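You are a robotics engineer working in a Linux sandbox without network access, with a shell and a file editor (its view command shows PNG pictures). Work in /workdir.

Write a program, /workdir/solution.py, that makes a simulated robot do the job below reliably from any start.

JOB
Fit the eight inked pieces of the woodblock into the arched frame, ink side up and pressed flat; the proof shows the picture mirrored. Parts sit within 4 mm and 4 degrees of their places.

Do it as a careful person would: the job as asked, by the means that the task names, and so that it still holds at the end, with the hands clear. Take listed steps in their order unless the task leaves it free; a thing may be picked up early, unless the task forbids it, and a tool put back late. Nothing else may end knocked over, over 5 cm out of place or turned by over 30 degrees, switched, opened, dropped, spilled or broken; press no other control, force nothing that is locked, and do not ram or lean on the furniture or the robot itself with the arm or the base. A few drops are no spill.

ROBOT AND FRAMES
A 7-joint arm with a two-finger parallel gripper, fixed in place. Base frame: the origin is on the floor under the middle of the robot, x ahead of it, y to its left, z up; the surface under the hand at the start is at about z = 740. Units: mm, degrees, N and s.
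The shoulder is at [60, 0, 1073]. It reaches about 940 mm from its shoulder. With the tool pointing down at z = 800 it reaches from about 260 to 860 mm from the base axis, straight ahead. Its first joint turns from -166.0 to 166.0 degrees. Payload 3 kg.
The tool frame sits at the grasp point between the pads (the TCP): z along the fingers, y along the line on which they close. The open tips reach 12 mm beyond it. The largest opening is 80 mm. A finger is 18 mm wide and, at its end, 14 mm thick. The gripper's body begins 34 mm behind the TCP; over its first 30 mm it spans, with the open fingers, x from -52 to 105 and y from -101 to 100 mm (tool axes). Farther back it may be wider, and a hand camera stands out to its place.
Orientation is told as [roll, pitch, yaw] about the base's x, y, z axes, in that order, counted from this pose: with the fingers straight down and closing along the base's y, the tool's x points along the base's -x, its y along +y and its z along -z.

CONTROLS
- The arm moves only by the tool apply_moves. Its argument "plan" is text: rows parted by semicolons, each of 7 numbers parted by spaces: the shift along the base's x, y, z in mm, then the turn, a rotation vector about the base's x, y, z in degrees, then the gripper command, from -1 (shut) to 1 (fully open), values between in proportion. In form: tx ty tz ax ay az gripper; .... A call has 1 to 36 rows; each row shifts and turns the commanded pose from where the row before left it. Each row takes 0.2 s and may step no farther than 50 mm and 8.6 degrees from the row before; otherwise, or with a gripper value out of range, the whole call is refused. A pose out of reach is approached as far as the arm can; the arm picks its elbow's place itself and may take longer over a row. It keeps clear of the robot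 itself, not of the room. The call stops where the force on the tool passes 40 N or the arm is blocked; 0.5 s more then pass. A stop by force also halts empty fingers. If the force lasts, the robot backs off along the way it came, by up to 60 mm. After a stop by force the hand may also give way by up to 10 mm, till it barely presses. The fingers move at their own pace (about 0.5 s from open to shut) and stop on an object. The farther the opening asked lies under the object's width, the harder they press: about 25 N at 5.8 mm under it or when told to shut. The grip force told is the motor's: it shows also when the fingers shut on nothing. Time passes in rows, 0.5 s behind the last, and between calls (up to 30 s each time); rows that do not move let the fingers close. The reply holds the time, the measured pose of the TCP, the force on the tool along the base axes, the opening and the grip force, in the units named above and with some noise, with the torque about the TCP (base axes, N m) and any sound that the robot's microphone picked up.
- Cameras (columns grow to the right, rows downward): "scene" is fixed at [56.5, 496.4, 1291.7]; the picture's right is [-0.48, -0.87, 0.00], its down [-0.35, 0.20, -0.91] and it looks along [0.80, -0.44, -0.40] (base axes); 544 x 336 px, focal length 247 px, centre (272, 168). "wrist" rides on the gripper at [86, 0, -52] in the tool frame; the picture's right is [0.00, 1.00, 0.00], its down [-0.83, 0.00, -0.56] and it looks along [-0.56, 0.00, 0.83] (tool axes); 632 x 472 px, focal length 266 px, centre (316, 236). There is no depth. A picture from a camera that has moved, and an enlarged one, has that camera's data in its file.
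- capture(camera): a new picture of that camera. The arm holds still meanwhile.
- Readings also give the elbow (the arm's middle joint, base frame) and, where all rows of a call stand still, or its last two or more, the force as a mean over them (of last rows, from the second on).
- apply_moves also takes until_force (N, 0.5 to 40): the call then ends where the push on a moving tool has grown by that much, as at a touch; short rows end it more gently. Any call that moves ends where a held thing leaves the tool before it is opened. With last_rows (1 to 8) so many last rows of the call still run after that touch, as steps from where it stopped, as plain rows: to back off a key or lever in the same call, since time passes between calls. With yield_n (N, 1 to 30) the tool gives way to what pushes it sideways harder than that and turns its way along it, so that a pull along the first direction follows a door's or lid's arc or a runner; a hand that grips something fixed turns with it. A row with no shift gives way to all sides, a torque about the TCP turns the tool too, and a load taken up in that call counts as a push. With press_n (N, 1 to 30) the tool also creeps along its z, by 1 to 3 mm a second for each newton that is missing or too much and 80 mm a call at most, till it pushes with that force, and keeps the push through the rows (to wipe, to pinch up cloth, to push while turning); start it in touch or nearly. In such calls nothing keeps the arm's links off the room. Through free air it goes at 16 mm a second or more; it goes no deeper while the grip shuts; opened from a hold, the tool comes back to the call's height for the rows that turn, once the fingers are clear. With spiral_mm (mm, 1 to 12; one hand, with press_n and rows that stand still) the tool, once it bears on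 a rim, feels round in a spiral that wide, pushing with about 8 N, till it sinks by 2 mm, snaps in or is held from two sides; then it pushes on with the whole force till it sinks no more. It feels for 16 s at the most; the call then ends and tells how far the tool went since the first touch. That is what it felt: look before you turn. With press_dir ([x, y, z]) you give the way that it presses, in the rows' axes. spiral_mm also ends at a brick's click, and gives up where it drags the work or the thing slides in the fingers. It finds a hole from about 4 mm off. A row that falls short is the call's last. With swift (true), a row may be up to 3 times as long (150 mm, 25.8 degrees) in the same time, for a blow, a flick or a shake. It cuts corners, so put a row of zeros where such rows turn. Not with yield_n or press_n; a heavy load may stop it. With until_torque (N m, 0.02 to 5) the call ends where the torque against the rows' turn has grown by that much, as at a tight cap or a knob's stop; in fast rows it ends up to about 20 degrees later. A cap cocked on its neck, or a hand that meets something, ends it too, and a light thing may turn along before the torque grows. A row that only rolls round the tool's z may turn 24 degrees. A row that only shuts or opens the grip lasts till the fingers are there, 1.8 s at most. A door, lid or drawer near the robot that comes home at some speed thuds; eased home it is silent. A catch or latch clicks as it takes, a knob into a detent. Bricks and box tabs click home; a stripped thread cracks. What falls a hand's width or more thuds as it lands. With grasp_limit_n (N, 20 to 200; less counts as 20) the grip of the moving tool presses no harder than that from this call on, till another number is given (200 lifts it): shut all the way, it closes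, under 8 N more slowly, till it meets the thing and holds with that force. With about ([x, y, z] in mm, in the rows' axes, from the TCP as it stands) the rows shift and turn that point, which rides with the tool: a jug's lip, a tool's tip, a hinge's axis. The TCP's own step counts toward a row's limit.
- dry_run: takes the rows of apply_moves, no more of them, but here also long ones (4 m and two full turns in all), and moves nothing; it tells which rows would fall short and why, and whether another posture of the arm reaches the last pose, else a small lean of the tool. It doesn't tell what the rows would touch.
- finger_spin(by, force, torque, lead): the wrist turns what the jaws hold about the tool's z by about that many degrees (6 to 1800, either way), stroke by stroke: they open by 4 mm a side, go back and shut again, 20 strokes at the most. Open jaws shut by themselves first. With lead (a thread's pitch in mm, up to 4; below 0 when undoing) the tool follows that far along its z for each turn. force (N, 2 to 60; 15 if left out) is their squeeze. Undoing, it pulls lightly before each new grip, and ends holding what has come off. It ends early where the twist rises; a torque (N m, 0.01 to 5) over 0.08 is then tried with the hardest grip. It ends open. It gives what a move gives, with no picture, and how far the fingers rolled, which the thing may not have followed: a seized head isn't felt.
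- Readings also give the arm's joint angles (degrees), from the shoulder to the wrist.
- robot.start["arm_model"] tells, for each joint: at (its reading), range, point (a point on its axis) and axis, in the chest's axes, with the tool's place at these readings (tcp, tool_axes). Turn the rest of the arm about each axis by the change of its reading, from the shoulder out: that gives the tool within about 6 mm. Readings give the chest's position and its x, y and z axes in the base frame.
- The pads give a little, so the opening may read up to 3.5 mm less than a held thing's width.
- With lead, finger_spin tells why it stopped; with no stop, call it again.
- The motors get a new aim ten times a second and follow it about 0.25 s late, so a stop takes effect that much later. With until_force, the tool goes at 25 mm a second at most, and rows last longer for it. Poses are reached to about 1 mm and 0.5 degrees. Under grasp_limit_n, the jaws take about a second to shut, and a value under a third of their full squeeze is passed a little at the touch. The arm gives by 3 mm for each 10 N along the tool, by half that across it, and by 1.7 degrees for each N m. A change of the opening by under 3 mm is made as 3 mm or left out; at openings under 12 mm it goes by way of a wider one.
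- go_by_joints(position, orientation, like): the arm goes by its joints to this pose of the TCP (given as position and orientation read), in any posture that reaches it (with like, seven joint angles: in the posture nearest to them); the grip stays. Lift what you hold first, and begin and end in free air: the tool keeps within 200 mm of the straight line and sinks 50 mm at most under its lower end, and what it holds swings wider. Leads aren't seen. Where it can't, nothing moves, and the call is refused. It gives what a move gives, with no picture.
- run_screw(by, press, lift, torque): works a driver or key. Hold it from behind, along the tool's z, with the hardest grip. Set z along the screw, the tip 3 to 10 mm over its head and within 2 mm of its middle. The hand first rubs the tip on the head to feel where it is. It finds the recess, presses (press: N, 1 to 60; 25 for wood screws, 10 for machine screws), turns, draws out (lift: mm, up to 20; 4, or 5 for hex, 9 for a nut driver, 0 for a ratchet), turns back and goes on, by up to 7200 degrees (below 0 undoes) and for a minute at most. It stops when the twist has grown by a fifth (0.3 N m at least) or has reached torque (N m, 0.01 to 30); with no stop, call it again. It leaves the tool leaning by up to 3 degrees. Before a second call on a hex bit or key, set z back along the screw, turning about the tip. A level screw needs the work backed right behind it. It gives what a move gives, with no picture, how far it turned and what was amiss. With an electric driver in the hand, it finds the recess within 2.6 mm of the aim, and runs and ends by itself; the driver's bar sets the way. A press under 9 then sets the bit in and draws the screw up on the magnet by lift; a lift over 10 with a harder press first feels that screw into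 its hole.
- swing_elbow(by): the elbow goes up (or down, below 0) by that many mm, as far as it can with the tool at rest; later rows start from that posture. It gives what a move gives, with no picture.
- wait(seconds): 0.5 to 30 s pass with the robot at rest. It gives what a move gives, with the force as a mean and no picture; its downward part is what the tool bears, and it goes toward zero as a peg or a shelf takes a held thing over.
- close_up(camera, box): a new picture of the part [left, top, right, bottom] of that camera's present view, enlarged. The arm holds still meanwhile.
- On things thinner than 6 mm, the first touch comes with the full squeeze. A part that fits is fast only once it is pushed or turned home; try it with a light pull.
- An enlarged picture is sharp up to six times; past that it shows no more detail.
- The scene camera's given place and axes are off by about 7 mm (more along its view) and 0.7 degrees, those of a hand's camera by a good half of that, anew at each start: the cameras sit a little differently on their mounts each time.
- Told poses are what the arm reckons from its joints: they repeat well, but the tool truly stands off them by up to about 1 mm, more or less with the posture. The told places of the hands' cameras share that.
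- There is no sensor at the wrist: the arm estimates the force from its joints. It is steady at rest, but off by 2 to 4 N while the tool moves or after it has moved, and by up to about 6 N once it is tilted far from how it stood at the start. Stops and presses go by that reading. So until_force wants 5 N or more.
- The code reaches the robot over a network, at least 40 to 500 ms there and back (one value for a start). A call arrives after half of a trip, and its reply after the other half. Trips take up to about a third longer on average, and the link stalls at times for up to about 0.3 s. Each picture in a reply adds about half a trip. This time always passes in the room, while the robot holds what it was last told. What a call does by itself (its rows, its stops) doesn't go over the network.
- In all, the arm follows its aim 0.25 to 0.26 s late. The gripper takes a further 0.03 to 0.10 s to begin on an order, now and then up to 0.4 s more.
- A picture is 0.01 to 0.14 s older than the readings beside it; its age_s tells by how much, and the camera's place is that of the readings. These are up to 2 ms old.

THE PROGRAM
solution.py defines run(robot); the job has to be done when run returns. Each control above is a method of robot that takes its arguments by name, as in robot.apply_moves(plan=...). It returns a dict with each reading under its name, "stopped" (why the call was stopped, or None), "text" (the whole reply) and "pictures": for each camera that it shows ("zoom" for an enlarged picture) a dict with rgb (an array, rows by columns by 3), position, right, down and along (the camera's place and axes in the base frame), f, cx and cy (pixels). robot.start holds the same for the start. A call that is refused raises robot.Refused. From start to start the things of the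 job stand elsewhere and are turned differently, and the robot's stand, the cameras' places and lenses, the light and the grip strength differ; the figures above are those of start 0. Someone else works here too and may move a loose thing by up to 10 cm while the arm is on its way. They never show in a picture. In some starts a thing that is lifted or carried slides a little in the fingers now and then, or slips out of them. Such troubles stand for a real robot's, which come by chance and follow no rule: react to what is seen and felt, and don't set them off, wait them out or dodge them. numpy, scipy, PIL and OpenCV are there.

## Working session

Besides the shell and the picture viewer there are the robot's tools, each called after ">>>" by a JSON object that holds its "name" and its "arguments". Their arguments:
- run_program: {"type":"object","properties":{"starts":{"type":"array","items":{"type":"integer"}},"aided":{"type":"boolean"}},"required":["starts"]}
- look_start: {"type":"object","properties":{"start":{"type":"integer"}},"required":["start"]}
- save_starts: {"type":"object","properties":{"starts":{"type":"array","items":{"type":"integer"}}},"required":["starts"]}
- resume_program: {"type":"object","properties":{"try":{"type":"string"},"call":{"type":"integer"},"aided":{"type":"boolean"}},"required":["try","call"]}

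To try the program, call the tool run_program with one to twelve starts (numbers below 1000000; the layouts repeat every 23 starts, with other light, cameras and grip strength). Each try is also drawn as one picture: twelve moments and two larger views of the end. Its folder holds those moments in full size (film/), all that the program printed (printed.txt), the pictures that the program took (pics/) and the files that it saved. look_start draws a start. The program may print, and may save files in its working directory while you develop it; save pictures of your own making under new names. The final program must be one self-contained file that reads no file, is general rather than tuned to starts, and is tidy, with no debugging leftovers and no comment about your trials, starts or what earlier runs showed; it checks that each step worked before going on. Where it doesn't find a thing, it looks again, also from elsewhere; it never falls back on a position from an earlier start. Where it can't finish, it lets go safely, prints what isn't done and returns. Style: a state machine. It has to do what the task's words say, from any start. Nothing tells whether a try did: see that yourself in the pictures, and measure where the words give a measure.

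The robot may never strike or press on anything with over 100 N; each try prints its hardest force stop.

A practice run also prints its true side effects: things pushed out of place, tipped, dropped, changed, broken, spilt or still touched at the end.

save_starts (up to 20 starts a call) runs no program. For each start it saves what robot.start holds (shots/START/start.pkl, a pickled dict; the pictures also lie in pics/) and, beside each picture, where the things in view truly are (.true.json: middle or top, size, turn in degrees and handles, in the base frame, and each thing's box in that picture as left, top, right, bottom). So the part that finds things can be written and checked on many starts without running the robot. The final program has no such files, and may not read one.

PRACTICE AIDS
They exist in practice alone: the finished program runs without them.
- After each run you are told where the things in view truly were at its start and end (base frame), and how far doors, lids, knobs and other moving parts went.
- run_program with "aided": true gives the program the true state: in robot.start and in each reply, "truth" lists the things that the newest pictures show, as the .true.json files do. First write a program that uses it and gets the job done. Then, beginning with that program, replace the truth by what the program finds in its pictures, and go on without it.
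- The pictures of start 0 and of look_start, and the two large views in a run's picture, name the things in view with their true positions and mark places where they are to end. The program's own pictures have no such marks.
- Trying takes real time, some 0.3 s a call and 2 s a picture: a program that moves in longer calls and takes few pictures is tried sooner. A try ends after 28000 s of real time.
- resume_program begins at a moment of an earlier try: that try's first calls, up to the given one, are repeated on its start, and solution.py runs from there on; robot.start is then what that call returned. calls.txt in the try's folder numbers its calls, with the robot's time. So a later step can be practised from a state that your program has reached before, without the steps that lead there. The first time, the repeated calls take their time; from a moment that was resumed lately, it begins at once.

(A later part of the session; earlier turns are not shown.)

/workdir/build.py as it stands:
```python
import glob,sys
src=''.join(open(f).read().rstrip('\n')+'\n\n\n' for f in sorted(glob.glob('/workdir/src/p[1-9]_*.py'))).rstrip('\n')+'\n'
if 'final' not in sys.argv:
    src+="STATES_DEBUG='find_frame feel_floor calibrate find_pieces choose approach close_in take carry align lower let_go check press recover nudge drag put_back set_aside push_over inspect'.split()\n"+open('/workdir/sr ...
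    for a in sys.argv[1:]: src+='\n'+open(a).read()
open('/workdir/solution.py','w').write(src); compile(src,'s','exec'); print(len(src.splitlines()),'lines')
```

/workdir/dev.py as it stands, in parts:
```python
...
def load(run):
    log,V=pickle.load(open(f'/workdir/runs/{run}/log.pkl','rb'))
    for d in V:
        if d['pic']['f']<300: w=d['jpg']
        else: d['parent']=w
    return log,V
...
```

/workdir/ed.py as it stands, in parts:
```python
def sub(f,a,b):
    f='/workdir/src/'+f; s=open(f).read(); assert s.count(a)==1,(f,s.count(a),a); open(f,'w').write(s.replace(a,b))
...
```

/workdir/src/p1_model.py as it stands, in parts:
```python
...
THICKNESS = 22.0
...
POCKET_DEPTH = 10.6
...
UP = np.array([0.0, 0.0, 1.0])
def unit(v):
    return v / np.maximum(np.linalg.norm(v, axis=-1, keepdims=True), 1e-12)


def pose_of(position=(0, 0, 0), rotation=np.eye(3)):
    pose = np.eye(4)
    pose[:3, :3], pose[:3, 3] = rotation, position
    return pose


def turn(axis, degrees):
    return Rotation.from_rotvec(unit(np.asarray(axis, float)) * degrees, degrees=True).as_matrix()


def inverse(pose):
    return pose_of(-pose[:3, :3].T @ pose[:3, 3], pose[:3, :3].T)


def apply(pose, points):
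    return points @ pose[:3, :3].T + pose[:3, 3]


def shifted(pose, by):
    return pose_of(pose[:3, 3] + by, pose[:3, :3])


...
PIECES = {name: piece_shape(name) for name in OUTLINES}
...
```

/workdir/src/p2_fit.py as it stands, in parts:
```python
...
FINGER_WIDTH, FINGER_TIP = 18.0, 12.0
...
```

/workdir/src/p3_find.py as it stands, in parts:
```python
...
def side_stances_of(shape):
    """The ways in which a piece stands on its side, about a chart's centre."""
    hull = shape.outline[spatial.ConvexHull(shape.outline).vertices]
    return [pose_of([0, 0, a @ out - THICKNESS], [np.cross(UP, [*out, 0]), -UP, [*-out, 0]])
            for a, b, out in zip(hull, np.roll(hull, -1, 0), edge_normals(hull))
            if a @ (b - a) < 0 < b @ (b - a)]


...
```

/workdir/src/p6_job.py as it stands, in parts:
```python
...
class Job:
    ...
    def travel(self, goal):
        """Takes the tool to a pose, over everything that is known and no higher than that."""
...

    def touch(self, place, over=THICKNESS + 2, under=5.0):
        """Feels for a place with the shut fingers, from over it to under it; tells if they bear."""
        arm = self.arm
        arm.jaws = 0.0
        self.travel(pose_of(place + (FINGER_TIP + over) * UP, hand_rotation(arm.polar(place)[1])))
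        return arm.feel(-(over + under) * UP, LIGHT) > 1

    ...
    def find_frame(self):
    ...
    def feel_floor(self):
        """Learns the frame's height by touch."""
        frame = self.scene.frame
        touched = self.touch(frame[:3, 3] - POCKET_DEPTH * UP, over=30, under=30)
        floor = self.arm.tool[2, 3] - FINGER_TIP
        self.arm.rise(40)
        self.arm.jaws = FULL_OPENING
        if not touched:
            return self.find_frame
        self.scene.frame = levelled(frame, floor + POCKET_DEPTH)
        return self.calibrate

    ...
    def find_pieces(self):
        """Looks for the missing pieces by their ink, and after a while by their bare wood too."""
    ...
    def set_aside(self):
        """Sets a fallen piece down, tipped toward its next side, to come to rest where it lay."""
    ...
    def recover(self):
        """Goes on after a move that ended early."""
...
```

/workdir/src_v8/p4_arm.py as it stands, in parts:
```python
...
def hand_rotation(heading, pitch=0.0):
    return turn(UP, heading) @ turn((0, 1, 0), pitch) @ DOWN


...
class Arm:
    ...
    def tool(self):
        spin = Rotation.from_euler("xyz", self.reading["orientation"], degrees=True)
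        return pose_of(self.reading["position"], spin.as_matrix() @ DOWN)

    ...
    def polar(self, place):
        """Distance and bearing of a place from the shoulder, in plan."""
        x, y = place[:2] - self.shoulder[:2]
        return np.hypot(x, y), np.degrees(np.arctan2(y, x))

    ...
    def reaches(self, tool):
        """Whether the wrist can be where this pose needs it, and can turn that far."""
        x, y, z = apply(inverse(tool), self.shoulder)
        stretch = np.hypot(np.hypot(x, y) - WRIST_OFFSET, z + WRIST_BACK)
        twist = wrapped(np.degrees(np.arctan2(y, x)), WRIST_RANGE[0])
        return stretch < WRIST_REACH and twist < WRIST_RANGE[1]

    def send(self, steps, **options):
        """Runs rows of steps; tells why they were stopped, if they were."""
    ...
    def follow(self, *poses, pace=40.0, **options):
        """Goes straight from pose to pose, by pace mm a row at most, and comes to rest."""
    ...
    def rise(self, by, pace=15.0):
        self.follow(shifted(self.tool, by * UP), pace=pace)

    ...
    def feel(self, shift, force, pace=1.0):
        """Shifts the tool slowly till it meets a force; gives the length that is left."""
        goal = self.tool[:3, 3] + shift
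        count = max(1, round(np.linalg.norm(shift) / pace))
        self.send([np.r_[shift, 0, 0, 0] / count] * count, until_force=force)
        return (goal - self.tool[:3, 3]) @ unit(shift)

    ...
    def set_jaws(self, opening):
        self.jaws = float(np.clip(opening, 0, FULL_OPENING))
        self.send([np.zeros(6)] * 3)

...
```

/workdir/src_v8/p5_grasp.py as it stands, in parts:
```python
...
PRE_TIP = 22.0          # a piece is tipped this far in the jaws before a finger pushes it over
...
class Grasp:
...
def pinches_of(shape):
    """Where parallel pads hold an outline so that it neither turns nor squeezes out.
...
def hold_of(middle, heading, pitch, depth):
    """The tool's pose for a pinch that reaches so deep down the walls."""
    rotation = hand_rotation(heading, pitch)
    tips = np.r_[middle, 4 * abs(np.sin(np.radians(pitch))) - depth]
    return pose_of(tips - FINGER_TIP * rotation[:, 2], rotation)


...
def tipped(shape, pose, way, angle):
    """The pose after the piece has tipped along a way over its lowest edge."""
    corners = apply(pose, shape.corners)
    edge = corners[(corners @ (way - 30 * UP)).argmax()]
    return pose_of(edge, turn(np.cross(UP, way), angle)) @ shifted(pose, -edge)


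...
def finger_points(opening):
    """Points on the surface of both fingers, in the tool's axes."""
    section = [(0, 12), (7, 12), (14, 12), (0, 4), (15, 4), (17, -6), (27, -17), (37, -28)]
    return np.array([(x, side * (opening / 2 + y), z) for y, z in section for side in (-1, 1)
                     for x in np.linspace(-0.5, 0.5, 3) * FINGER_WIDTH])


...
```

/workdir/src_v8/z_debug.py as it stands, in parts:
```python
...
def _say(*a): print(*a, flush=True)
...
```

>>> {"name": "run_program", "arguments": {"starts": [324,323], "aided": true}}

```text
start 324: the program ran to its end; ended at 345 s after 187 calls; force stops 6, the hardest at 64 N; side effects: none; picture: runs/030_start324/film.png
truly, at the start (base frame, mm): arched block frame middle [568.0, 50.0, 762.0], turned -90.0 degrees; street piece middle [452.0, 305.0, 761.0], turned 126.0 degrees; gabled house piece middle [553.0, 458.0, 757.0], turned -66.0 degrees; stepped house piece middle [726.0, -255.0, 763.0], turned -141.0 degrees; low house piece middle [730.0, 18.0, 763.0], turned -135.0 degrees; tree piece middle [425.0, 15.0, 751.0], turned -18.0 degrees; sun piece middle [459.0, -291.0, 760.0], turned -173.0 degrees; day sky piece middle [657.0, 276.0, 763.0], turned -53.0 degrees; evening sky piece middle [699.0, -75.0, 763.0], turned -91.0 degrees
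truly, at the end (base frame, mm): arched block frame middle [568.0, 50.0, 762.0], turned -90.0 degrees; street piece middle [452.0, 305.0, 760.0], turned 125.0 degrees; gabled house piece middle [553.0, 458.0, 757.0], turned -66.0 degrees; stepped house piece middle [726.0, -255.0, 763.0], turned -141.0 degrees; low house piece middle [730.0, 18.0, 763.0], turned -135.0 degrees; tree piece middle [425.0, 15.0, 751.0], turned -18.0 degrees; day sky piece middle [657.0, 276.0, 763.0], turned -53.0 degrees; evening sky piece middle [699.0, -75.0, 763.0], turned -91.0 degrees; inking board middle [625.0, 50.0, 746.0], turned -90.0 degrees; yellow t-shirt middle [948.0, -80.0, 762.0], its own corners (two of the hem, then the upper outer ends) [[999.0, -57.0, 743.0], [944.0, -86.0, 742.0], [916.0, -18.0, 741.0], [992.0, -195.0, 741.0]], the middle of its top edge [903.0, -115.0, 742.0], 22% lying open; woodcut proof middle [959.0, 250.0, 860.0], turned -93.0 degrees
Traceback (most recent call last):
  File "solution.py", line 1957, in run
    job=Job(_Spy(robot)); _main(job)
                          ~~~~~^^^^^
  File "solution.py", line 1976, in _main
    arm.follow(shifted(base,np.array([i%5*2,i//5*2,7+i%3])),pace=10)
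    ~~~~~~~~~~^^^^^^^^^^^^^^^^^^^^^^^^^^^^^^^^^^^^^^^^^^^^^^^^^^^^^^
  File "solution.py", line 870, in follow
    raise Interrupted(stopped)
<run_path>.Interrupted: stopped in row 1: the force on the tool passed its limit at 40 N (the readings are from after the stop); the commanded pose is now the measured one
seated 0 pics 1 real 226

start 323: the program ran to its end; ended at 348 s after 191 calls; force stops 4, the hardest at 40 N; side effects: none; picture: runs/030_start323/film.png
truly, at the start (base frame, mm): arched block frame middle [618.0, -100.0, 762.0], turned -90.0 degrees; street piece middle [503.0, 149.0, 761.0], turned 39.0 degrees; gabled house piece middle [634.0, 291.0, 760.0], turned -53.0 degrees; stepped house piece middle [498.0, -416.0, 759.0], turned 68.0 degrees; low house piece middle [644.0, 76.0, 763.0], turned -40.0 degrees; tree piece middle [480.0, -294.0, 751.0], turned 172.0 degrees; sun piece middle [552.0, -500.0, 758.0], turned -5.0 degrees; day sky piece middle [788.0, 133.0, 763.0], turned 44.0 degrees; evening sky piece middle [686.0, -301.0, 763.0], turned 16.0 degrees
truly, at the end (base frame, mm): arched block frame middle [618.0, -100.0, 762.0], turned -90.0 degrees; street piece middle [502.0, 149.0, 761.0], turned 39.0 degrees; gabled house piece middle [634.0, 293.0, 759.0], turned -54.0 degrees; stepped house piece middle [498.0, -416.0, 759.0], turned 68.0 degrees; low house piece middle [644.0, 76.0, 763.0], turned -40.0 degrees; tree piece middle [480.0, -294.0, 751.0], turned 172.0 degrees; day sky piece middle [788.0, 133.0, 763.0], turned 44.0 degrees; evening sky piece middle [686.0, -301.0, 763.0], turned 16.0 degrees; inking board middle [675.0, -100.0, 746.0], turned -90.0 degrees; yellow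 t-shirt middle [998.0, -230.0, 762.0], its own corners (two of the hem, then the upper outer ends) [[1049.0, -207.0, 743.0], [994.0, -236.0, 742.0], [966.0, -168.0, 741.0], [1042.0, -345.0, 741.0]], the middle of its top edge [953.0, -265.0, 742.0], 22% lying open; woodcut proof middle [982.0, 152.0, 860.0], turned -92.0 degrees
seated 0 pics 1 real 236
```

```bash
cd /workdir && grep -h PACE runs/030_start32*/trace.txt | cut -c1-400
```

```text
PACE 0 20 0 4.6 4.6 3.9 4.6 3.9 4.5 3.6 4.1 4.6 4.5 4.1 3.6 4.0 3.3 3.7 1.7 3.7 3.8 3.6 5.1 4.3 3.7 3.6 3.7 4.7 4.5 4.4 3.8 4.6 4.5 z 2.46 +- 0.11
PACE 16 0 0 3.0 4.2 2.2L40 2.6 4.2 4.3 4.8 4.5 3.2 4.7 4.1 2.4 4.1 5.6 3.2 4.0 4.6 4.0 4.7 4.3 4.6 3.8 3.6 4.0 2.5L40 4.5 4.1 3.9 4.8 4.7 z 0.19 +- 0.11
PACE 0 0 15 3.6 3.0 4.1 4.9 4.0 4.6 3.0 4.0 3.1 4.0 3.5 3.2 3.5 4.4 3.0 4.6 1.9L40 4.9 2.4L40 4.8 3.7 3.8 4.3 4.9 4.3 3.0 4.0 4.9 4.1 4.5 z 3.26 +- 0.16
PACE 0 20 0 3.0 3.4 3.2 3.2 3.6 4.4 3.2 3.4 4.5 3.8 3.2 3.2 4.4 3.9 3.2 3.3 3.3 4.4 2.8 4.2 3.4 2.8 3.7 2.2 4.8 4.1 4.4 2.7 4.9 3.5 z 2.13 +- 0.11
PACE 16 0 0 4.0 3.9 3.7 4.2 2.6 3.6 3.8 4.0 4.9 3.1 4.6 5.0 3.5 4.6 4.4 1.7L40 3.9 4.9 1.7L40 3.1 2.4L40 3.5 3.0 4.4 3.2 3.9 3.8 4.4 2.7 4.1 z -0.10 +- 0.18
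```

```bash
cd /workdir && grep -h -B1 "limit" runs/030_start32*/trace.txt | cut -c1-200; tail -3 runs/030_start323/trace.txt | cut -c1-200;  tail -3 runs/030_start324/trace.txt | cut -c1-200
```

```text
     mv 18 [0.,0.,-18.] {'until_force': 7} -> [625.2, -103.1, 773.8] F [-2.3, 1.8, 3.2] w 16.0 stopped in row 12: the force on the tool changed by as much as was ask 
     mv 18 [0.,0.,-18.] {'until_force': 7} -> [626.7, -102.9, 773.9] F [-0.9, -0.2, -0.1] w 16.0 stopped in row 11: the force on the tool passed its limit at 40 N (the 
--
     mv 18 [0.,0.,-18.] {'until_force': 7} -> [629.5, -94.8, 773.9] F [-1.1, 1.1, 3.1] w 16.0 stopped in row 13: the force on the tool changed by as much as was ask 
     mv 18 [0.,0.,-18.] {'until_force': 7} -> [630.7, -95.1, 773.8] F [-1.6, 1.1, 2.5] w 16.0 stopped in row 9: the force on the tool passed its limit at 40 N (the  
--
     mv 18 [0.,0.,-18.] {'until_force': 7} -> [622.7, -96.8, 776.8] F [-0.8, 1.1, 2.2] w 0.0 stopped in row 8: the force on the tool changed by as much as was aske 
     mv 18 [0.,0.,-18.] {'until_force': 7} -> [625.4, -95.9, 777.1] F [-1.3, 1.1, 0.0] w 0.0 stopped in row 6: the force on the tool passed its limit at 40 N (the  
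     mv 18 [0.,0.,-18.] {'until_force': 7} -> [626.2, -97.4, 777.0] F [-2.0, -1.1, 1.3] w 0.0 stopped in row 10: the force on the tool changed by as much as was ask 
     mv 18 [0.,0.,-18.] {'until_force': 7} -> [628.6, -96.7, 777.2] F [-1.2, 1.1, 0.7] w 0.0 stopped in row 6: the force on the tool passed its limit at 40 N (the  
--
     mv 18 [0.,0.,-18.] {'until_force': 7} -> [574.4, 56.9, 773.2] F [-0.1, -0.3, 1.3] w 15.9 stopped in row 13: the force on the tool changed by as much as was ask 
     mv 18 [0.,0.,-18.] {'until_force': 7} -> [566.2, 57.8, 773.4] F [-0.4, -0.4, -0.3] w 15.9 stopped in row 9: the force on the tool passed its limit at 40 N (the  
--
     mv 18 [0.,0.,-18.] {'until_force': 7} -> [569.8, 59.0, 773.3] F [-0.5, -0.9, 0.5] w 15.9 stopped in row 14: the force on the tool changed by as much as was ask 
     mv 18 [0.,0.,-18.] {'until_force': 7} -> [572.3, 58.6, 773.7] F [-0.5, 0.2, -0.7] w 15.9 stopped in row 9: the force on the tool passed its limit at 40 N (the  
     mv 18 [0.,0.,-18.] {'until_force': 7} -> [574.9, 58.5, 773.4] F [-0.7, -0.4, 1.0] w 15.9 stopped in row 11: the force on the tool changed by as much as was ask 
     mv 18 [0.,0.,-18.] {'until_force': 7} -> [566.0, 60.6, 773.2] F [-1.4, -0.5, 2.5] w 15.9 stopped in row 11: the force on the tool passed its limit at 40 N (the 
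--
     mv 18 [0.,0.,-18.] {'until_force': 7} -> [571.8, 53.0, 776.5] F [-0.4, -0.7, 0.5] w 0.0 stopped in row 7: the force on the tool changed by as much as was aske 
     mv 18 [0.,0.,-18.] {'until_force': 7} -> [574.7, 53.0, 776.4] F [-0.6, -0.1, 1.3] w 0.0 stopped in row 7: the force on the tool passed its limit at 64 N (the  
--
     mv 18 [0.,0.,-18.] {'until_force': 7} -> [574.1, 54.8, 776.7] F [-0.4, 0.0, 0.4] w 0.0 stopped in row 7: the force on the tool changed by as much as was aske 
     mv 18 [0.,0.,-18.] {'until_force': 7} -> [567.1, 56.1, 776.9] F [-0.1, -0.3, 0.8] w 0.0 stopped in row 7: the force on the tool passed its limit at 40 N (the  
--
     mv 18 [0.,0.,-18.] {'until_force': 7} -> [570.1, 62.8, 776.6] F [0.3, -0.5, 0.6] w 0.0 stopped in row 7: the force on the tool changed by as much as was aske 
     mv 2 [2.2,-0.3,4.9] {} -> [569.9, 63.0, 776.6] F [0.8, -0.7, 0.5] w 0.0 stopped in row 1: the force on the tool passed its limit at 40 N (the  
--
    raise Interrupted(stopped)
<run_path>.Interrupted: stopped in row 1: the force on the tool passed its limit at 40 N (the readings are from after the stop); the commanded pose is now the measured one
     mv 18 [0.,0.,-18.] {'until_force': 7} -> [631.3, -92.8, 777.1] F [-3.0, 0.1, 1.4] w 0.0 stopped in row 10: the force on the tool changed by as much as was ask 
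PACE 0 0 15 3.6 3.0 4.1 4.9 4.0 4.6 3.0 4.0 3.1 4.0 3.5 3.2 3.5 4.4 3.0 4.6 1.9L40 4.9 2.4L40 4.8 3.7 3.8 4.3 4.9 4.3 3.0 4.0 4.9 4.1 4.5 z 3.26 +- 0.16
EVENTS 
    raise Interrupted(stopped)
<run_path>.Interrupted: stopped in row 1: the force on the tool passed its limit at 40 N (the readings are from after the stop); the commanded pose is now the measured one
EVENTS 
```

```bash
cd /workdir && cat > test_touch.py <<'E'
# practice only: how gentle is a touch with several postures of the hand
def _main(job):
    arm=job.arm; job.find_frame(); fr=job.scene.frame
    arm.set_jaws(0); at=pose_of(fr[:3,3]+40*UP,hand_rotation(arm.polar(fr[:3,3])[1]))
    import re
    for pitch in (20,10):
        res=[]; zs=[]
        base=at@pose_of(rotation=turn((0,1,0),pitch))
        arm.travel(base,base[2,3]); arm.feel(-70*UP,7); base=arm.tool; arm.rise(6)
        for i in range(49):
            arm.follow(shifted(base,np.array([i%7*2-6,i//7*2-6,4+i%3])),pace=10)
            z=arm.tool[2,3]
            st=arm.send([np.r_[0,0,-1,0,0,0]]*14,until_force=7)
            m=re.search(r'row (\d+)',st or '')
            if not m or 'limit' in st: res.append('%d:%s'%(i,st and re.search(r'at (\d+) N',st).group(1)))
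            zs.append(arm.tool[2,3]-12*np.cos(np.radians(pitch))-9*np.sin(np.radians(pitch)))
        _say('PACE',pitch,arm.reaches(base),' '.join(res),'z %.2f +- %.2f'%(np.mean(zs),np.std(zs)))
        arm.rise(30)
E
python build.py test_touch.py; grep -h "feel_floor" runs/02[5-8]*/trace.txt | grep -o "frame \[[^]]*\]" | python -c "
import sys,numpy as np
a=np.array([eval(l[6:]) for l in sys.stdin]); r=np.hypot(a[:,0]-60,a[:,1]); print(r.min(),r.max(),a[:,2].mean(),a[:,2].std())"
```

```text
1983 lines
503.02904498646996 632.616879398582 771.2452173913044 3.5148769161024265
```

>>> {"name": "run_program", "arguments": {"starts": [16,21,20,312], "aided": true}}

```text
start 16: the program ran to its end; ended at 398 s after 213 calls; force stops 0; side effects: none; picture: runs/031_start16/film.png
truly, at the start (base frame, mm): arched block frame middle [510.0, 434.0, 762.0], turned -45.0 degrees; street piece middle [205.0, 539.0, 759.0], turned 53.0 degrees; gabled house piece middle [238.0, 684.0, 763.0], turned -49.0 degrees; stepped house piece middle [834.0, 358.0, 763.0], turned -76.0 degrees; low house piece middle [538.0, 642.0, 763.0], turned 129.0 degrees; tree piece middle [501.0, 211.0, 751.0], turned 121.0 degrees; sun piece middle [695.0, 127.0, 763.0], turned -163.0 degrees; day sky piece middle [419.0, 697.0, 763.0], turned 127.0 degrees; evening sky piece middle [664.0, 566.0, 763.0], turned 38.0 degrees; inking board middle [550.0, 475.0, 746.0], turned -45.0 degrees
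truly, at the end (base frame, mm): arched block frame middle [510.0, 434.0, 762.0], turned -45.0 degrees; street piece middle [205.0, 539.0, 759.0], turned 53.0 degrees; gabled house piece middle [238.0, 684.0, 763.0], turned -49.0 degrees; stepped house piece middle [834.0, 358.0, 763.0], turned -76.0 degrees; low house piece middle [539.0, 642.0, 763.0], turned 129.0 degrees; tree piece middle [501.0, 211.0, 751.0], turned 121.0 degrees; sun piece middle [696.0, 127.0, 763.0], turned -163.0 degrees; day sky piece middle [419.0, 698.0, 763.0], turned 127.0 degrees; evening sky piece middle [664.0, 566.0, 763.0], turned 38.0 degrees; inking board middle [550.0, 475.0, 746.0], turned -45.0 degrees; yellow t-shirt middle [868.0, 614.0, 762.0], its own corners (two of the hem, then the upper outer ends) [[888.0, 666.0, 743.0], [870.0, 607.0, 742.0], [802.0, 635.0, 741.0], [981.0, 564.0, 741.0]], the middle of its top edge [861.0, 557.0, 742.0], 22% lying open; woodcut proof middle [559.0, 855.0, 860.0], turned -49.0 degrees
seated 0 pics 3 real 256

start 21: the program ran to its end; ended at 444 s after 213 calls; force stops 0; side effects: none; picture: runs/031_start21/film.png
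truly, at the start (base frame, mm): arched block frame middle [503.0, 448.0, 762.0], turned -46.0 degrees; street piece middle [215.0, 647.0, 763.0], turned -2.0 degrees; gabled house piece middle [304.0, 767.0, 763.0], turned -31.0 degrees; stepped house piece middle [620.0, 130.0, 757.0], turned -66.0 degrees; low house piece middle [556.0, 619.0, 763.0], turned -74.0 degrees; tree piece middle [458.0, 258.0, 751.0], turned 109.0 degrees; sun piece middle [776.0, 137.0, 751.0], turned 101.0 degrees; day sky piece middle [407.0, 691.0, 763.0], turned -118.0 degrees; evening sky piece middle [709.0, 503.0, 763.0], turned -43.0 degrees; inking board middle [545.0, 487.0, 746.0], turned -46.0 degrees
truly, at the end (base frame, mm): arched block frame middle [503.0, 448.0, 762.0], turned -46.0 degrees; street piece middle [215.0, 647.0, 763.0], turned -2.0 degrees; gabled house piece middle [304.0, 768.0, 763.0], turned -31.0 degrees; stepped house piece middle [620.0, 130.0, 757.0], turned -66.0 degrees; low house piece middle [556.0, 619.0, 763.0], turned -74.0 degrees; tree piece middle [458.0, 258.0, 751.0], turned 109.0 degrees; sun piece middle [776.0, 137.0, 751.0], turned 101.0 degrees; day sky piece middle [407.0, 692.0, 763.0], turned -118.0 degrees; evening sky piece middle [709.0, 503.0, 763.0], turned -43.0 degrees; inking board middle [545.0, 487.0, 746.0], turned -46.0 degrees; yellow t-shirt middle [869.0, 614.0, 762.0], its own corners (two of the hem, then the upper outer ends) [[888.0, 666.0, 743.0], [870.0, 607.0, 742.0], [802.0, 635.0, 741.0], [981.0, 563.0, 741.0]], the middle of its top edge [861.0, 557.0, 742.0], 22% lying open; woodcut proof middle [641.0, 844.0, 860.0], turned -31.0 degrees
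seated 0 pics 3 real 287

start 20: the program ran to its end; ended at 356 s after 209 calls; force stops 1, the hardest at 40 N; side effects: none; picture: runs/031_start20/film.png
truly, at the start (base frame, mm): arched block frame middle [568.0, 200.0, 762.0], turned -90.0 degrees; street piece middle [473.0, 531.0, 763.0], turned 66.0 degrees; gabled house piece middle [581.0, 463.0, 763.0], turned 18.0 degrees; stepped house piece middle [591.0, -92.0, 763.0], turned 100.0 degrees; low house piece middle [754.0, 204.0, 763.0], turned -2.0 degrees; tree piece middle [417.0, 283.0, 751.0], turned 35.0 degrees; sun piece middle [437.0, -88.0, 751.0], turned -44.0 degrees; day sky piece middle [713.0, 426.0, 763.0], turned -126.0 degrees; evening sky piece middle [787.0, 106.0, 761.0], turned -43.0 degrees
truly, at the end (base frame, mm): arched block frame middle [568.0, 200.0, 762.0], turned -90.0 degrees; street piece middle [473.0, 531.0, 763.0], turned 66.0 degrees; gabled house piece middle [581.0, 463.0, 763.0], turned 18.0 degrees; stepped house piece middle [591.0, -92.0, 763.0], turned 100.0 degrees; low house piece middle [754.0, 204.0, 763.0], turned -2.0 degrees; tree piece middle [417.0, 283.0, 751.0], turned 35.0 degrees; sun piece middle [437.0, -88.0, 751.0], turned -44.0 degrees; day sky piece middle [713.0, 426.0, 763.0], turned -126.0 degrees; evening sky piece middle [787.0, 106.0, 761.0], turned -43.0 degrees; inking board middle [625.0, 200.0, 746.0], turned -90.0 degrees; yellow t-shirt middle [948.0, 70.0, 762.0], its own corners (two of the hem, then the upper outer ends) [[999.0, 93.0, 743.0], [944.0, 64.0, 742.0], [916.0, 132.0, 741.0], [992.0, -45.0, 741.0]], the middle of its top edge [903.0, 35.0, 742.0], 22% lying open
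seated 0 pics 1 real 227

start 312: the program ran to its end; ended at 365 s after 209 calls; force stops 2, the hardest at 45 N; side effects: none; picture: runs/031_start312/film.png
truly, at the start (base frame, mm): arched block frame middle [568.0, -100.0, 762.0], turned -90.0 degrees; street piece middle [497.0, 155.0, 763.0], turned 88.0 degrees; gabled house piece middle [584.0, 292.0, 760.0], turned 161.0 degrees; stepped house piece middle [773.0, -338.0, 763.0], turned -140.0 degrees; low house piece middle [583.0, 95.0, 763.0], turned -78.0 degrees; tree piece middle [421.0, -120.0, 751.0], turned 8.0 degrees; sun piece middle [507.0, -486.0, 761.0], turned -161.0 degrees; day sky piece middle [691.0, 150.0, 763.0], turned 82.0 degrees; evening sky piece middle [728.0, -73.0, 763.0], turned -37.0 degrees; inking board middle [625.0, -100.0, 746.0], turned -90.0 degrees
truly, at the end (base frame, mm): arched block frame middle [568.0, -100.0, 762.0], turned -90.0 degrees; street piece middle [497.0, 155.0, 763.0], turned 88.0 degrees; gabled house piece middle [584.0, 293.0, 760.0], turned 162.0 degrees; low house piece middle [583.0, 95.0, 763.0], turned -78.0 degrees; tree piece middle [421.0, -120.0, 751.0], turned 8.0 degrees; sun piece middle [507.0, -486.0, 761.0], turned -162.0 degrees; day sky piece middle [691.0, 150.0, 763.0], turned 82.0 degrees; evening sky piece middle [728.0, -73.0, 763.0], turned -37.0 degrees; inking board middle [625.0, -100.0, 746.0], turned -90.0 degrees; yellow t-shirt middle [948.0, -230.0, 762.0], its own corners (two of the hem, then the upper outer ends) [[999.0, -207.0, 743.0], [944.0, -236.0, 742.0], [916.0, -168.0, 741.0], [992.0, -345.0, 741.0]], the middle of its top edge [903.0, -265.0, 742.0], 22% lying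 open; woodcut proof middle [963.0, 79.0, 860.0], turned -104.0 degrees
seated 0 pics 1 real 237
```

```bash
cd /workdir && grep -h PACE runs/031_start*/trace.txt | cut -c1-400
```

```text
PACE 20 True  z 761.15 +- 0.10
PACE 10 True  z 761.16 +- 0.11
PACE 20 True 48:40 z 761.67 +- 0.10
PACE 10 True  z 761.63 +- 0.09
PACE 20 True  z 761.53 +- 0.10
PACE 10 True  z 761.62 +- 0.10
PACE 20 True  z 761.25 +- 0.09
PACE 10 True 15:45 21:40 z 761.25 +- 0.13
```

```bash
cd /workdir && python - <<'E'
from ed import *
f='src/p6_job.py'
sub(f,'''    def touch(self, place, over=THICKNESS + 2, under=5.0):
        """Feels for a place with the shut fingers, from over it to under it; tells if they bear."""
        arm = self.arm
        arm.jaws = 0.0
        self.travel(pose_of(place + (FINGER_TIP + over) * UP, hand_rotation(arm.polar(place)[1])))
''','''    def touch(self, place, over=THICKNESS + 2, under=5.0, pitch=0.0):
        """Feels for a place with the shut fingers, from over it to under it; tells if they bear."""
        arm, rotation = self.arm, hand_rotation(self.arm.polar(place)[1], pitch)
        arm.jaws = 0.0
        self.travel(pose_of(place + (FINGER_TIP + over) * UP, rotation))
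''')
sub(f,'''        """Learns the frame's height by touch."""
        frame = self.scene.frame
        touched = self.touch(frame[:3, 3] - POCKET_DEPTH * UP, over=30, under=30)
        floor = self.arm.tool[2, 3] - FINGER_TIP
''','''        """Learns the frame's height by touch; the fingers lean, to meet its floor softly."""
        frame = self.scene.frame
        touched = self.touch(frame[:3, 3] - POCKET_DEPTH * UP, over=30, under=30, pitch=20)
        floor = apply(self.arm.tool, finger_points(0))[:, 2].min()
''')
E
grep -n "street" runs/028_start328/trace.txt | cut -c1-230 | tail -60; cat t72.py
```

```text
166:[745] approach street -> approach #118(stre 0.91/1.00 i0.01) piece [435.69,98.98,742.52] tilt 178 r 388
167:[750] approach street -> close_in #119(stre 0.99/0.84 i0.00) piece [436.37,97.81,741.41] tilt 179 r 389 grasp [-22.,-1.8,-25.] hd 0 lean 180 roll 0 w 20 c 14.5 tip 22
168:[752] close_in street -> take #120(stre 0.95/0.82)
170:[758] take street -> set_aside
172:[766] set_aside street -> push_over
173:[774] push_over street -> find_pieces
174:[777] find_pieces street -> check #121 #122(stre 0.79/1.00 i0.74) #123(stre 0.95/1.00 i0.01)
175:[799] check street -> choose #124(fram 0.95/0.63)(sun 0.72/0.83 i0.85)(even 0.94/0.69 i0.93)(day  0.73/0.68 i0.86)(low  0.80/0.99 i0.72)(step 0.98/0.82 i0.85)(tree 0.71/0.88 i0.77)(gabl 0.95/0.78 i0.65) fr [560.53,104.21,-90.6
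176:[804] approach street -> drag #125(stre 0.85/1.00 i0.00) piece [674.96,141.03,752.82] tilt 174 r 631
179:[818] drag street -> find_pieces
180:[821] find_pieces street -> check #126 #127(stre 0.79/1.00 i0.84) #128(stre 0.98/1.00 i0.03)
181:[842] check street -> choose #129(fram 1.00/0.63)(sun 0.71/0.80 i0.86)(even 0.97/0.70 i0.94)(day  0.76/0.68 i0.86)(low  0.75/0.99 i0.71)(step 0.97/0.82 i0.85)(tree 0.72/0.88 i0.77)(gabl 0.95/0.78 i0.66) fr [560.79,104.22,-90.6
182:[848] approach street -> close_in #130(stre 0.86/0.98 i0.00) piece [699.11,148.95,751.8] tilt 179 r 656 grasp [20.12,0.55,-25.64] hd 4 lean 160 roll -0 w 26 c 4.3 tip 80
183:[850] close_in street -> take #131(stre 0.93/0.95)
185:[857] take street -> set_aside
187:[868] set_aside street -> find_pieces
188:[872] find_pieces street -> check #132 #133(stre 0.79/1.00 i0.78) #134(stre 0.94/1.00 i0.72)
189:[901] check street -> choose #135(fram 0.99/0.63)(sun 0.70/0.80 i0.87)(even 0.96/0.69 i0.94)(day  0.76/0.68 i0.86)(low  0.80/0.99 i0.71)(step 0.98/0.81 i0.85)(tree 0.73/0.88 i0.77)(gabl 0.93/0.78 i0.66) fr [560.44,103.99,-90.7
190:[906] approach street -> close_in #136(stre 0.98/0.99 i0.00) piece [701.32,100.52,764.48] tilt 90 r 649 grasp [-0.35,13.55,-11.] hd -179 lean 92 roll 57 w 22 c 0.0 tip 22
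191:[909] close_in street -> take #137(stre 0.97/0.82)
193:[915] take street -> set_aside
195:[921] set_aside street -> push_over
196:[929] push_over street -> find_pieces
197:[999] find_pieces street -> check #138 #139(stre 0.81/0.96 i0.74) #140(stre 0.00/0.00) #141(stre 0.74/1.00 i0.00) #142 #143(stre 0.75/0.95 i0.44) #144(stre 0.96/1.00 i0.01) #145 #146 #147(stre 0.00/0.00) #148(stre 0.87/1.00 i0
198:[1026] check street -> choose #149(fram 1.00/0.63)(sun 0.70/0.83 i0.87)(even 0.97/0.69 i0.94)(day  0.77/0.68 i0.86)(low  0.77/0.99 i0.72)(step 0.97/0.82 i0.85)(tree 0.74/0.88 i0.77)(gabl 0.93/0.78 i0.65) fr [560.4,104.12,-90.6
199:[1031] approach street -> close_in #150(stre 0.97/1.00 i0.00) piece [681.27,-7.9,764.4] tilt 89 r 621 grasp [0.07,13.84,-11.] hd 180 lean 91 roll 57 w 22 c 0.0 tip 22
200:[1036] close_in street -> take #151(stre 0.98/0.84)
202:[1042] take street -> set_aside
204:[1050] set_aside street -> push_over
205:[1057] push_over street -> find_pieces
206:[1101] find_pieces street -> check #152 #153(stre 0.81/1.00 i0.85) #154(stre 0.08/0.77 i0.47) #155(stre 0.76/1.00 i0.01) #156 #157(stre 0.78/0.94 i0.44) #158(stre 0.96/0.73 i0.35)
207:[1120] check street -> choose #159(fram 0.98/0.63)(sun 0.69/0.80 i0.86)(even 0.96/0.69 i0.94)(day  0.76/0.68 i0.86)(low  0.69/0.99 i0.71)(step 0.97/0.83 i0.85)(tree 0.73/0.88 i0.77)(gabl 0.96/0.78 i0.66) fr [560.67,104.2,-90.6
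208:[1126] approach street -> close_in #160(stre 0.95/1.00 i0.02) piece [656.27,206.68,763.62] tilt 90 r 631 grasp [12.17,15.68,-11.] hd 179 lean 92 roll 57 w 22 c 2.2 tip 22
209:[1130] close_in street -> take #161(stre 0.99/0.85)
211:[1137] take street -> set_aside
213:[1144] set_aside street -> push_over
214:[1152] push_over street -> find_pieces
215:[1155] find_pieces street -> check #162 #163(stre 0.68/0.95 i0.63) #164(stre 0.75/1.00 i0.72) #165(stre 0.87/1.00 i0.00)
216:[1193] check street -> choose #166(fram 1.00/0.63)(sun 0.68/0.80 i0.85)(even 0.99/0.69 i0.93)(day  0.76/0.68 i0.86)(low  0.84/0.99 i0.71)(step 0.98/0.81 i0.85)(tree 0.72/0.88 i0.77)(gabl 0.95/0.78 i0.65) fr [560.4,103.99,-90.6
217:[1198] approach street -> choose #167(stre 0.83/0.77 i0.00) piece [705.59,280.93,766.1] tilt 172 r 704 grasp [-14.,-2.02,-25.64] hd -176 lean 160 roll 0 w 22 c inf tip 80
218:[1216] approach street -> close_in #168(stre 0.80/1.00 i0.00) piece [706.63,282.07,765.07] tilt 168 r 705 grasp [-5.81,-1.44,-25.64] hd 4 lean 160 roll -0 w 22 c 4.5 tip 80
219:[1236] close_in street -> take #169(stre 0.60/0.78)
221:[1244] take street -> find_pieces
222:[1247] find_pieces street -> check #170 #171(stre 0.82/1.00 i0.77) #172(stre 0.81/1.00 i0.00)
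223:[1281] check street -> choose #173(fram 1.00/0.63)(sun 0.66/0.83 i0.86)(even 0.96/0.69 i0.93)(day  0.76/0.68 i0.86)(low  0.76/0.99 i0.72)(step 0.97/0.82 i0.85)(tree 0.72/0.88 i0.77)(gabl 0.94/0.78 i0.66) fr [560.66,104.34,-90.
224:[1286] approach street -> find_pieces #174(stre 0.78/0.76 i0.00)
225:[1303] find_pieces street -> check #175 #176(stre 0.80/1.00 i0.78) #177(stre 0.93/1.00 i0.65)
226:[1327] check street -> choose #178(fram 1.00/0.63)(sun 0.73/0.80 i0.86)(even 0.98/0.69 i0.94)(day  0.77/0.68 i0.86)(low  0.80/0.99 i0.72)(step 0.98/0.82 i0.84)(tree 0.72/0.88 i0.77)(gabl 0.97/0.78 i0.66) fr [560.67,104.08,-90.
227:[1332] approach street -> close_in #179(stre 0.98/1.00 i0.00) piece [713.25,292.64,764.18] tilt 90 r 716 grasp [0.21,13.89,-11.] hd 179 lean 91 roll 57 w 22 c 0.0 tip 22
228:[1338] close_in street -> take #180(stre 0.97/0.85)
230:[1344] take street -> set_aside
232:[1353] set_aside street -> push_over
233:[1361] push_over street -> find_pieces
234:[1365] find_pieces street -> check #181 #182(stre 0.86/0.85 i0.03)
235:[1385] check street -> choose #183(fram 1.00/0.63)(sun 0.72/0.80 i0.87)(even 0.96/0.70 i0.94)(day  0.75/0.68 i0.86)(low  0.82/0.99 i0.72)(step 0.97/0.82 i0.85)(tree 0.74/0.88 i0.77)(gabl 0.96/0.78 i0.66) fr [560.39,104.18,-90.
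236:[1393] approach street -> find_pieces #184(stre 0.77/0.84 i0.04)
237:[1465] find_pieces street -> check #185 #186 #187(stre 0.84/0.99 i0.01) #188 #189(stre 0.71/0.95 i0.45) #190 #191(stre 0.88/1.00 i0.00) #192 #193(stre 0.96/1.00 i0.40)
238:[1476] check street -> choose #194(fram 1.00/0.63)(sun 0.67/0.80 i0.87)(even 0.99/0.69 i0.93)(day  0.77/0.68 i0.86)(low  0.81/0.99 i0.72)(step 0.98/0.81 i0.85)(tree 0.73/0.88 i0.77)(gabl 0.99/0.78 i0.66) fr [560.43,104.13,-90.
239:[1476] choose street -> None
240:Not seated: street
from dev import *
log,V=load('028_start328')
for i in (119,121,125,126,130,132,136,138,150,152,160,162,167,175,179,181,185):
    t=V[i]['truth']['street piece']; print(i,V[i]['state'],t['centre'],'yaw',t['yaw'],'tilt',t['tilt'])Traceback (most recent call last):
  File "<stdin>", line 3, in <module>
  File "/workdir/ed.py", line 2, in sub
    f='/workdir/src/'+f; s=open(f).read(); assert s.count(a)==1,(f,s.count(a),a); open(f,'w').write(s.replace(a,b))
                           ~~~~^^^
FileNotFoundError: [Errno 2] No such file or directory: '/workdir/src/src/p6_job.py'
```

```bash
cd /workdir && python - <<'E'
from ed import *
f='p6_job.py'
sub(f,'''    def touch(self, place, over=THICKNESS + 2, under=5.0):
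        """Feels for a place with the shut fingers, from over it to under it; tells if they bear."""
        arm = self.arm
        arm.jaws = 0.0
        self.travel(pose_of(place + (FINGER_TIP + over) * UP, hand_rotation(arm.polar(place)[1])))
''','''    def touch(self, place, over=THICKNESS + 2, under=5.0, pitch=0.0):
        """Feels for a place with the shut fingers, from over it to under it; tells if they bear."""
        arm, rotation = self.arm, hand_rotation(self.arm.polar(place)[1], pitch)
        arm.jaws = 0.0
        self.travel(pose_of(place + (FINGER_TIP + over) * UP, rotation))
''')
sub(f,'''        """Learns the frame's height by touch."""
        frame = self.scene.frame
        touched = self.touch(frame[:3, 3] - POCKET_DEPTH * UP, over=30, under=30)
        floor = self.arm.tool[2, 3] - FINGER_TIP
''','''        """Learns the frame's height by touch; the fingers lean, to meet its floor softly."""
        frame = self.scene.frame
        touched = self.touch(frame[:3, 3] - POCKET_DEPTH * UP, over=30, under=30, pitch=20)
        floor = apply(self.arm.tool, finger_points(0))[:, 2].min()
''')
E
cat > t75.py <<'E'
from dev import *
log,V=load('028_start328')
for i,l in enumerate(log):
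    if l[4] in (138,152,181) :
        r=l[1]; print(l[4],len(r),r[:,:6].sum(0),'jaw %.1f'%((r[0,6]+1)*40),l[2],l[3]['position'],l[3]['orientation'],'w',l[3]['gripper_width'],l[3]['contact_force'],(l[3]['stopped'] or '')[:18])
sh=PIECES['street']; print(sh.outline.min(0),sh.outline.max(0),len(sh.outline))
for s in side_stances_of(sh): print(s[2])
print(np.round(sh.outline[::max(1,len(sh.outline)//30)],1).tolist())
E
python t75.py | cut -c1-400; python t72.py
```

```text
138 9 [ -0.66  -0.12 -17.99   0.     0.     0.  ] jaw 34.5 {'until_force': 8} [710.2, 94.9, 778.0] [1.5, 1.5, 55.5] w 34.9 [1.3, 0.1, 0.7] 
138 3 [0. 0. 0. 0. 0. 0.] jaw 0.0 {} [710.2, 95.6, 778.0] [1.5, 1.9, 55.5] w 21.4 [1.7, 0.6, 0.4] 
138 4 [ 0.  0. 30.  0.  0.  0.] jaw 0.0 {} [710.0, 94.9, 808.1] [1.5, 1.9, 55.5] w 21.4 [1.7, 0.5, -1.2] 
138 6 [ -19.85 -107.98  -10.49   12.87   17.98   -0.21] jaw 0.0 {} [690.3, -13.0, 797.2] [23.5, 1.4, 55.6] w 21.4 [0.1, 0.6, 0.2] 
138 16 [  0.     0.   -32.03   0.     0.     0.  ] jaw 0.0 {'until_force': 6} [690.5, -13.0, 779.7] [23.5, 1.5, 55.6] w 21.4 [0.2, 0.1, 1.6] stopped in row 11:
138 3 [0. 0. 0. 0. 0. 0.] jaw 26.4 {} [690.5, -13.0, 779.7] [23.5, 1.5, 55.6] w 26.4 [0.1, 0.1, 1.4] 
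138 16 [ 19.39 -13.58   4.19   0.     0.     0.  ] jaw 26.4 {} [709.1, -26.7, 784.2] [23.5, 1.5, 55.6] w 26.4 [0.2, 0.7, 1.7] 
138 3 [0. 0. 0. 0. 0. 0.] jaw 40.0 {} [709.0, -26.6, 784.2] [23.5, 1.5, 55.6] w 40.5 [0.0, 0.7, 1.7] 
138 7 [ 0.  0. 50.  0.  0.  0.] jaw 40.0 {} [709.2, -26.4, 833.7] [23.5, 1.5, 55.6] w 40.5 [0.9, 1.1, 1.0] 
138 11 [-53.32  91.66 244.21 -30.76   3.85 -43.62] jaw 80.0 {} [656.2, 65.4, 1077.5] [0.0, 19.8, 6.2] w 80.1 [1.4, 0.4, 1.2] 
152 9 [ -0.53   0.4  -17.99   0.     0.     0.  ] jaw 34.2 {'until_force': 8} [690.3, -13.7, 777.9] [2.1, -0.2, 58.0] w 34.2 [0.4, -0.1, 0.8] 
152 3 [0. 0. 0. 0. 0. 0.] jaw 0.0 {} [690.3, -13.6, 778.0] [2.1, -0.2, 58.0] w 21.4 [0.5, -0.2, 0.9] 
152 4 [ 0.  0. 30.  0.  0.  0.] jaw 0.0 {} [690.2, -14.1, 807.7] [2.1, -0.2, 58.1] w 21.4 [-0.1, -0.1, 0.3] 
152 10 [-26.14 223.02  -9.82   3.15  21.88  43.86] jaw 0.0 {} [664.1, 208.9, 797.9] [22.6, -0.3, 102.5] w 21.4 [0.7, 0.9, 0.3] 
152 18 [  0.     0.   -35.48   0.     0.     0.  ] jaw 0.0 {'until_force': 6} [664.3, 209.1, 779.8] [22.6, -0.3, 102.5] w 21.4 [0.7, 1.9, 1.1] stopped in row 12:
152 3 [0. 0. 0. 0. 0. 0.] jaw 26.4 {} [664.3, 209.1, 779.8] [22.6, -0.3, 102.5] w 26.4 [1.2, 2.0, 0.4] 
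152 16 [23.09  5.17  4.03  0.    0.    0.  ] jaw 26.4 {} [687.7, 214.5, 783.6] [22.6, -0.3, 102.5] w 26.4 [0.8, 1.1, 0.6] 
152 3 [0. 0. 0. 0. 0. 0.] jaw 40.0 {} [687.2, 213.4, 783.5] [22.6, -0.3, 102.5] w 40.5 [1.1, 1.0, 0.8] 
152 7 [ 0.  0. 50.  0.  0.  0.] jaw 40.0 {} [687.7, 213.5, 833.1] [22.6, -0.3, 102.5] w 40.5 [0.6, 1.1, -0.4] 
152 15 [ -42.62 -101.1   244.81  -31.84   -8.96  -85.79] jaw 80.0 {} [645.2, 112.7, 1078.5] [-0.1, 19.9, 10.7] w 80.1 [1.4, 0.3, 1.0] 
181 9 [ -0.11   0.22 -18.     0.     0.     0.  ] jaw 34.2 {'until_force': 8} [723.0, 287.3, 777.5] [0.6, -0.5, 65.1] w 34.3 [-0.8, 0.4, 0.2] 
181 3 [0. 0. 0. 0. 0. 0.] jaw 0.0 {} [723.1, 287.3, 777.7] [0.5, -0.5, 65.1] w 21.2 [-0.4, 0.5, 0.3] 
181 4 [ 0.  0. 30.  0.  0.  0.] jaw 0.0 {} [723.4, 286.9, 807.4] [0.6, -0.5, 65.1] w 21.2 [0.7, 0.5, -1.0] 
181 15 [-132.38    6.69   -9.48  -12.75   25.27   87.84] jaw 0.0 {} [591.2, 293.7, 797.6] [23.0, -1.1, 154.8] w 21.2 [-0.4, 0.6, -1.0] 
181 17 [  0.     0.   -33.92   0.     0.     0.  ] jaw 0.0 {'until_force': 6} [591.2, 293.6, 779.1] [23.0, -0.6, 154.6] w 21.2 [0.4, 0.5, -0.4] stopped in row 12:
181 3 [0. 0. 0. 0. 0. 0.] jaw 26.2 {} [591.3, 293.6, 779.1] [23.0, -1.1, 154.7] w 26.4 [0.1, 0.2, -0.3] 
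181 16 [10.15 21.62  3.72  0.    0.    0.  ] jaw 26.2 {} [601.1, 316.0, 782.9] [23.0, -1.1, 154.7] w 26.4 [0.0, 0.7, 0.9] 
181 3 [0. 0. 0. 0. 0. 0.] jaw 40.0 {} [601.2, 315.9, 782.9] [23.0, -1.1, 154.7] w 40.3 [0.0, 0.7, 1.0] 
181 7 [ 0.  0. 50.  0.  0.  0.] jaw 40.0 {} [601.1, 315.4, 832.3] [23.0, -1.1, 154.6] w 40.3 [1.7, 0.2, 0.5] 
181 18 [-138.51    0.57  245.61  -18.63  -27.67 -110.75] jaw 80.0 {} [462.0, 315.7, 1078.6] [-0.2, 20.1, 37.9] w 80.1 [0.1, 0.6, -0.4] 
[-104.52  -12.  ] [94.88 16.4 ] 7
[ -0.   1.   0. -10.]
[-1.    0.    0.   72.88]
[ 0.03 -1.    0.   -6.74]
[ 1.    0.    0.   82.52]
[[-104.5, -12.0], [94.9, -12.0], [94.9, 13.4], [41.2, 16.4], [-10.8, 8.4], [-56.8, 8.4], [-104.5, 12.4]]
119 ('approach', 'street') [434.0, 103.0, 751.0] yaw -83.0 tilt 180
121 ('find_pieces', 'street') [670.0, 145.0, 763.0] yaw -85.0 tilt 180
125 ('approach', 'street') [670.0, 145.0, 763.0] yaw -85.0 tilt 180
126 ('find_pieces', 'street') [696.0, 154.0, 763.0] yaw -85.0 tilt 180
130 ('approach', 'street') [696.0, 154.0, 763.0] yaw -85.0 tilt 180
132 ('find_pieces', 'street') [713.0, 99.0, 766.0] yaw -125.0 tilt 90
136 ('approach', 'street') [713.0, 99.0, 766.0] yaw -125.0 tilt 90
138 ('find_pieces', 'street') [694.0, -9.0, 766.0] yaw -122.0 tilt 90
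150 ('approach', 'street') [694.0, -9.0, 766.0] yaw -122.0 tilt 90
152 ('find_pieces', 'street') [666.0, 215.0, 766.0] yaw -75.0 tilt 90
160 ('approach', 'street') [666.0, 215.0, 766.0] yaw -75.0 tilt 90
162 ('find_pieces', 'street') [714.0, 299.0, 766.0] yaw -115.0 tilt 90
167 ('approach', 'street') [714.0, 299.0, 766.0] yaw -115.0 tilt 90
175 ('find_pieces', 'street') [725.0, 293.0, 766.0] yaw -115.0 tilt 90
179 ('approach', 'street') [725.0, 293.0, 766.0] yaw -115.0 tilt 90
181 ('find_pieces', 'street') [588.0, 300.0, 766.0] yaw -24.0 tilt 90
185 ('find_pieces', 'street') [588.0, 300.0, 766.0] yaw -24.0 tilt 90
```

```bash
cd /workdir && cat > test_roll.py <<'E'
# practice only: roll the street over and over, with several finger paths
VARIANTS=[(0,0,12),(2,12,12),(3,8,8)]
def _main(job):
    arm,sc=job.arm,job.scene
    st=job.find_frame
    while st.__name__!='check': st=st()
    job.name='street'; sh=job.shape
    ups=[]
    for (cost,middle,heading,width),flip in itertools.product(pinches_of(sh),(0,180)):
        h=hold_of(middle,heading+flip,0,9); a=h[:3,1]
        if np.ptp(sh.corners@a)<35: ups+=[Grasp(h,width,cost+(sh.corners@w).max(),0,PRE_TIP,w) for w in (a,-a)]
    job.grasps['street']=ups; job.placing_cost=lambda *a:0.
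    def push(rise,per,lead):
        piece,grasp=job.origin,job.grasp
        forward=piece[:3,:3]@grasp.way; way,start=unit(forward*(1,1,0)),arm.tool
        edge=min(apply(piece,sh.corners),key=lambda c:c[2])
        tip=apply(start,FINGER_TIP*UP)-forward*arm.opening/2
        contact=apply(inverse(piece),tip+forward*(arm.opening-grasp.width)/2)
        path=[]
        for angle in range(0,60,6):
            pose=tipped(sh,piece,way,angle)
            path.append(shifted(start,apply(pose,contact)-tip+way*angle/lead+UP*(rise+angle/per if per else 0)))
            if angle>12 and (apply(pose,-THICKNESS/2*UP)-edge)@way>6: break
        arm.follow(*path,pace=3); arm.set_jaws(40); arm.rise(50,pace=10)
        return edge
    res=[]; k=int(arm.mount[0,3]*1000)%3; cnt=Counter()
    for n in range(18):
        try:
            job.grasp=None; job.looks=0; job.tries['street']=0
            if 'street' not in sc.loose:
                job.unfound=[]; job.find_pieces()
                if 'street' not in sc.loose: break
            st=job.approach
            while st.__name__ in('approach','close_in','take','drag'): st=st()
            if st.__name__ not in('carry','set_aside'): continue
            t0=_TRUTH['street piece'].get('tilt',0); st=job.set_aside()
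            if st.__name__!='push_over':
                if st.__name__=='put_back': st()
                continue
            kind=abs(t0-90)<40; v=(k+cnt[kind])%len(VARIANTS); cnt[kind]+=1
            edge=push(*VARIANTS[v]); del_=sc.loose.pop('street',None); job.hint=edge; job.unfound=[]; job.find_pieces()
            t=_TRUTH['street piece']; res.append((v,t0,t.get('tilt',0),t['centre'][2])); _say('ROLL',*res[-1])
        except Interrupted as e:
            job.held=None; job.recover(); job.find_pieces()
E
python build.py test_roll.py
```

```text
2009 lines
```

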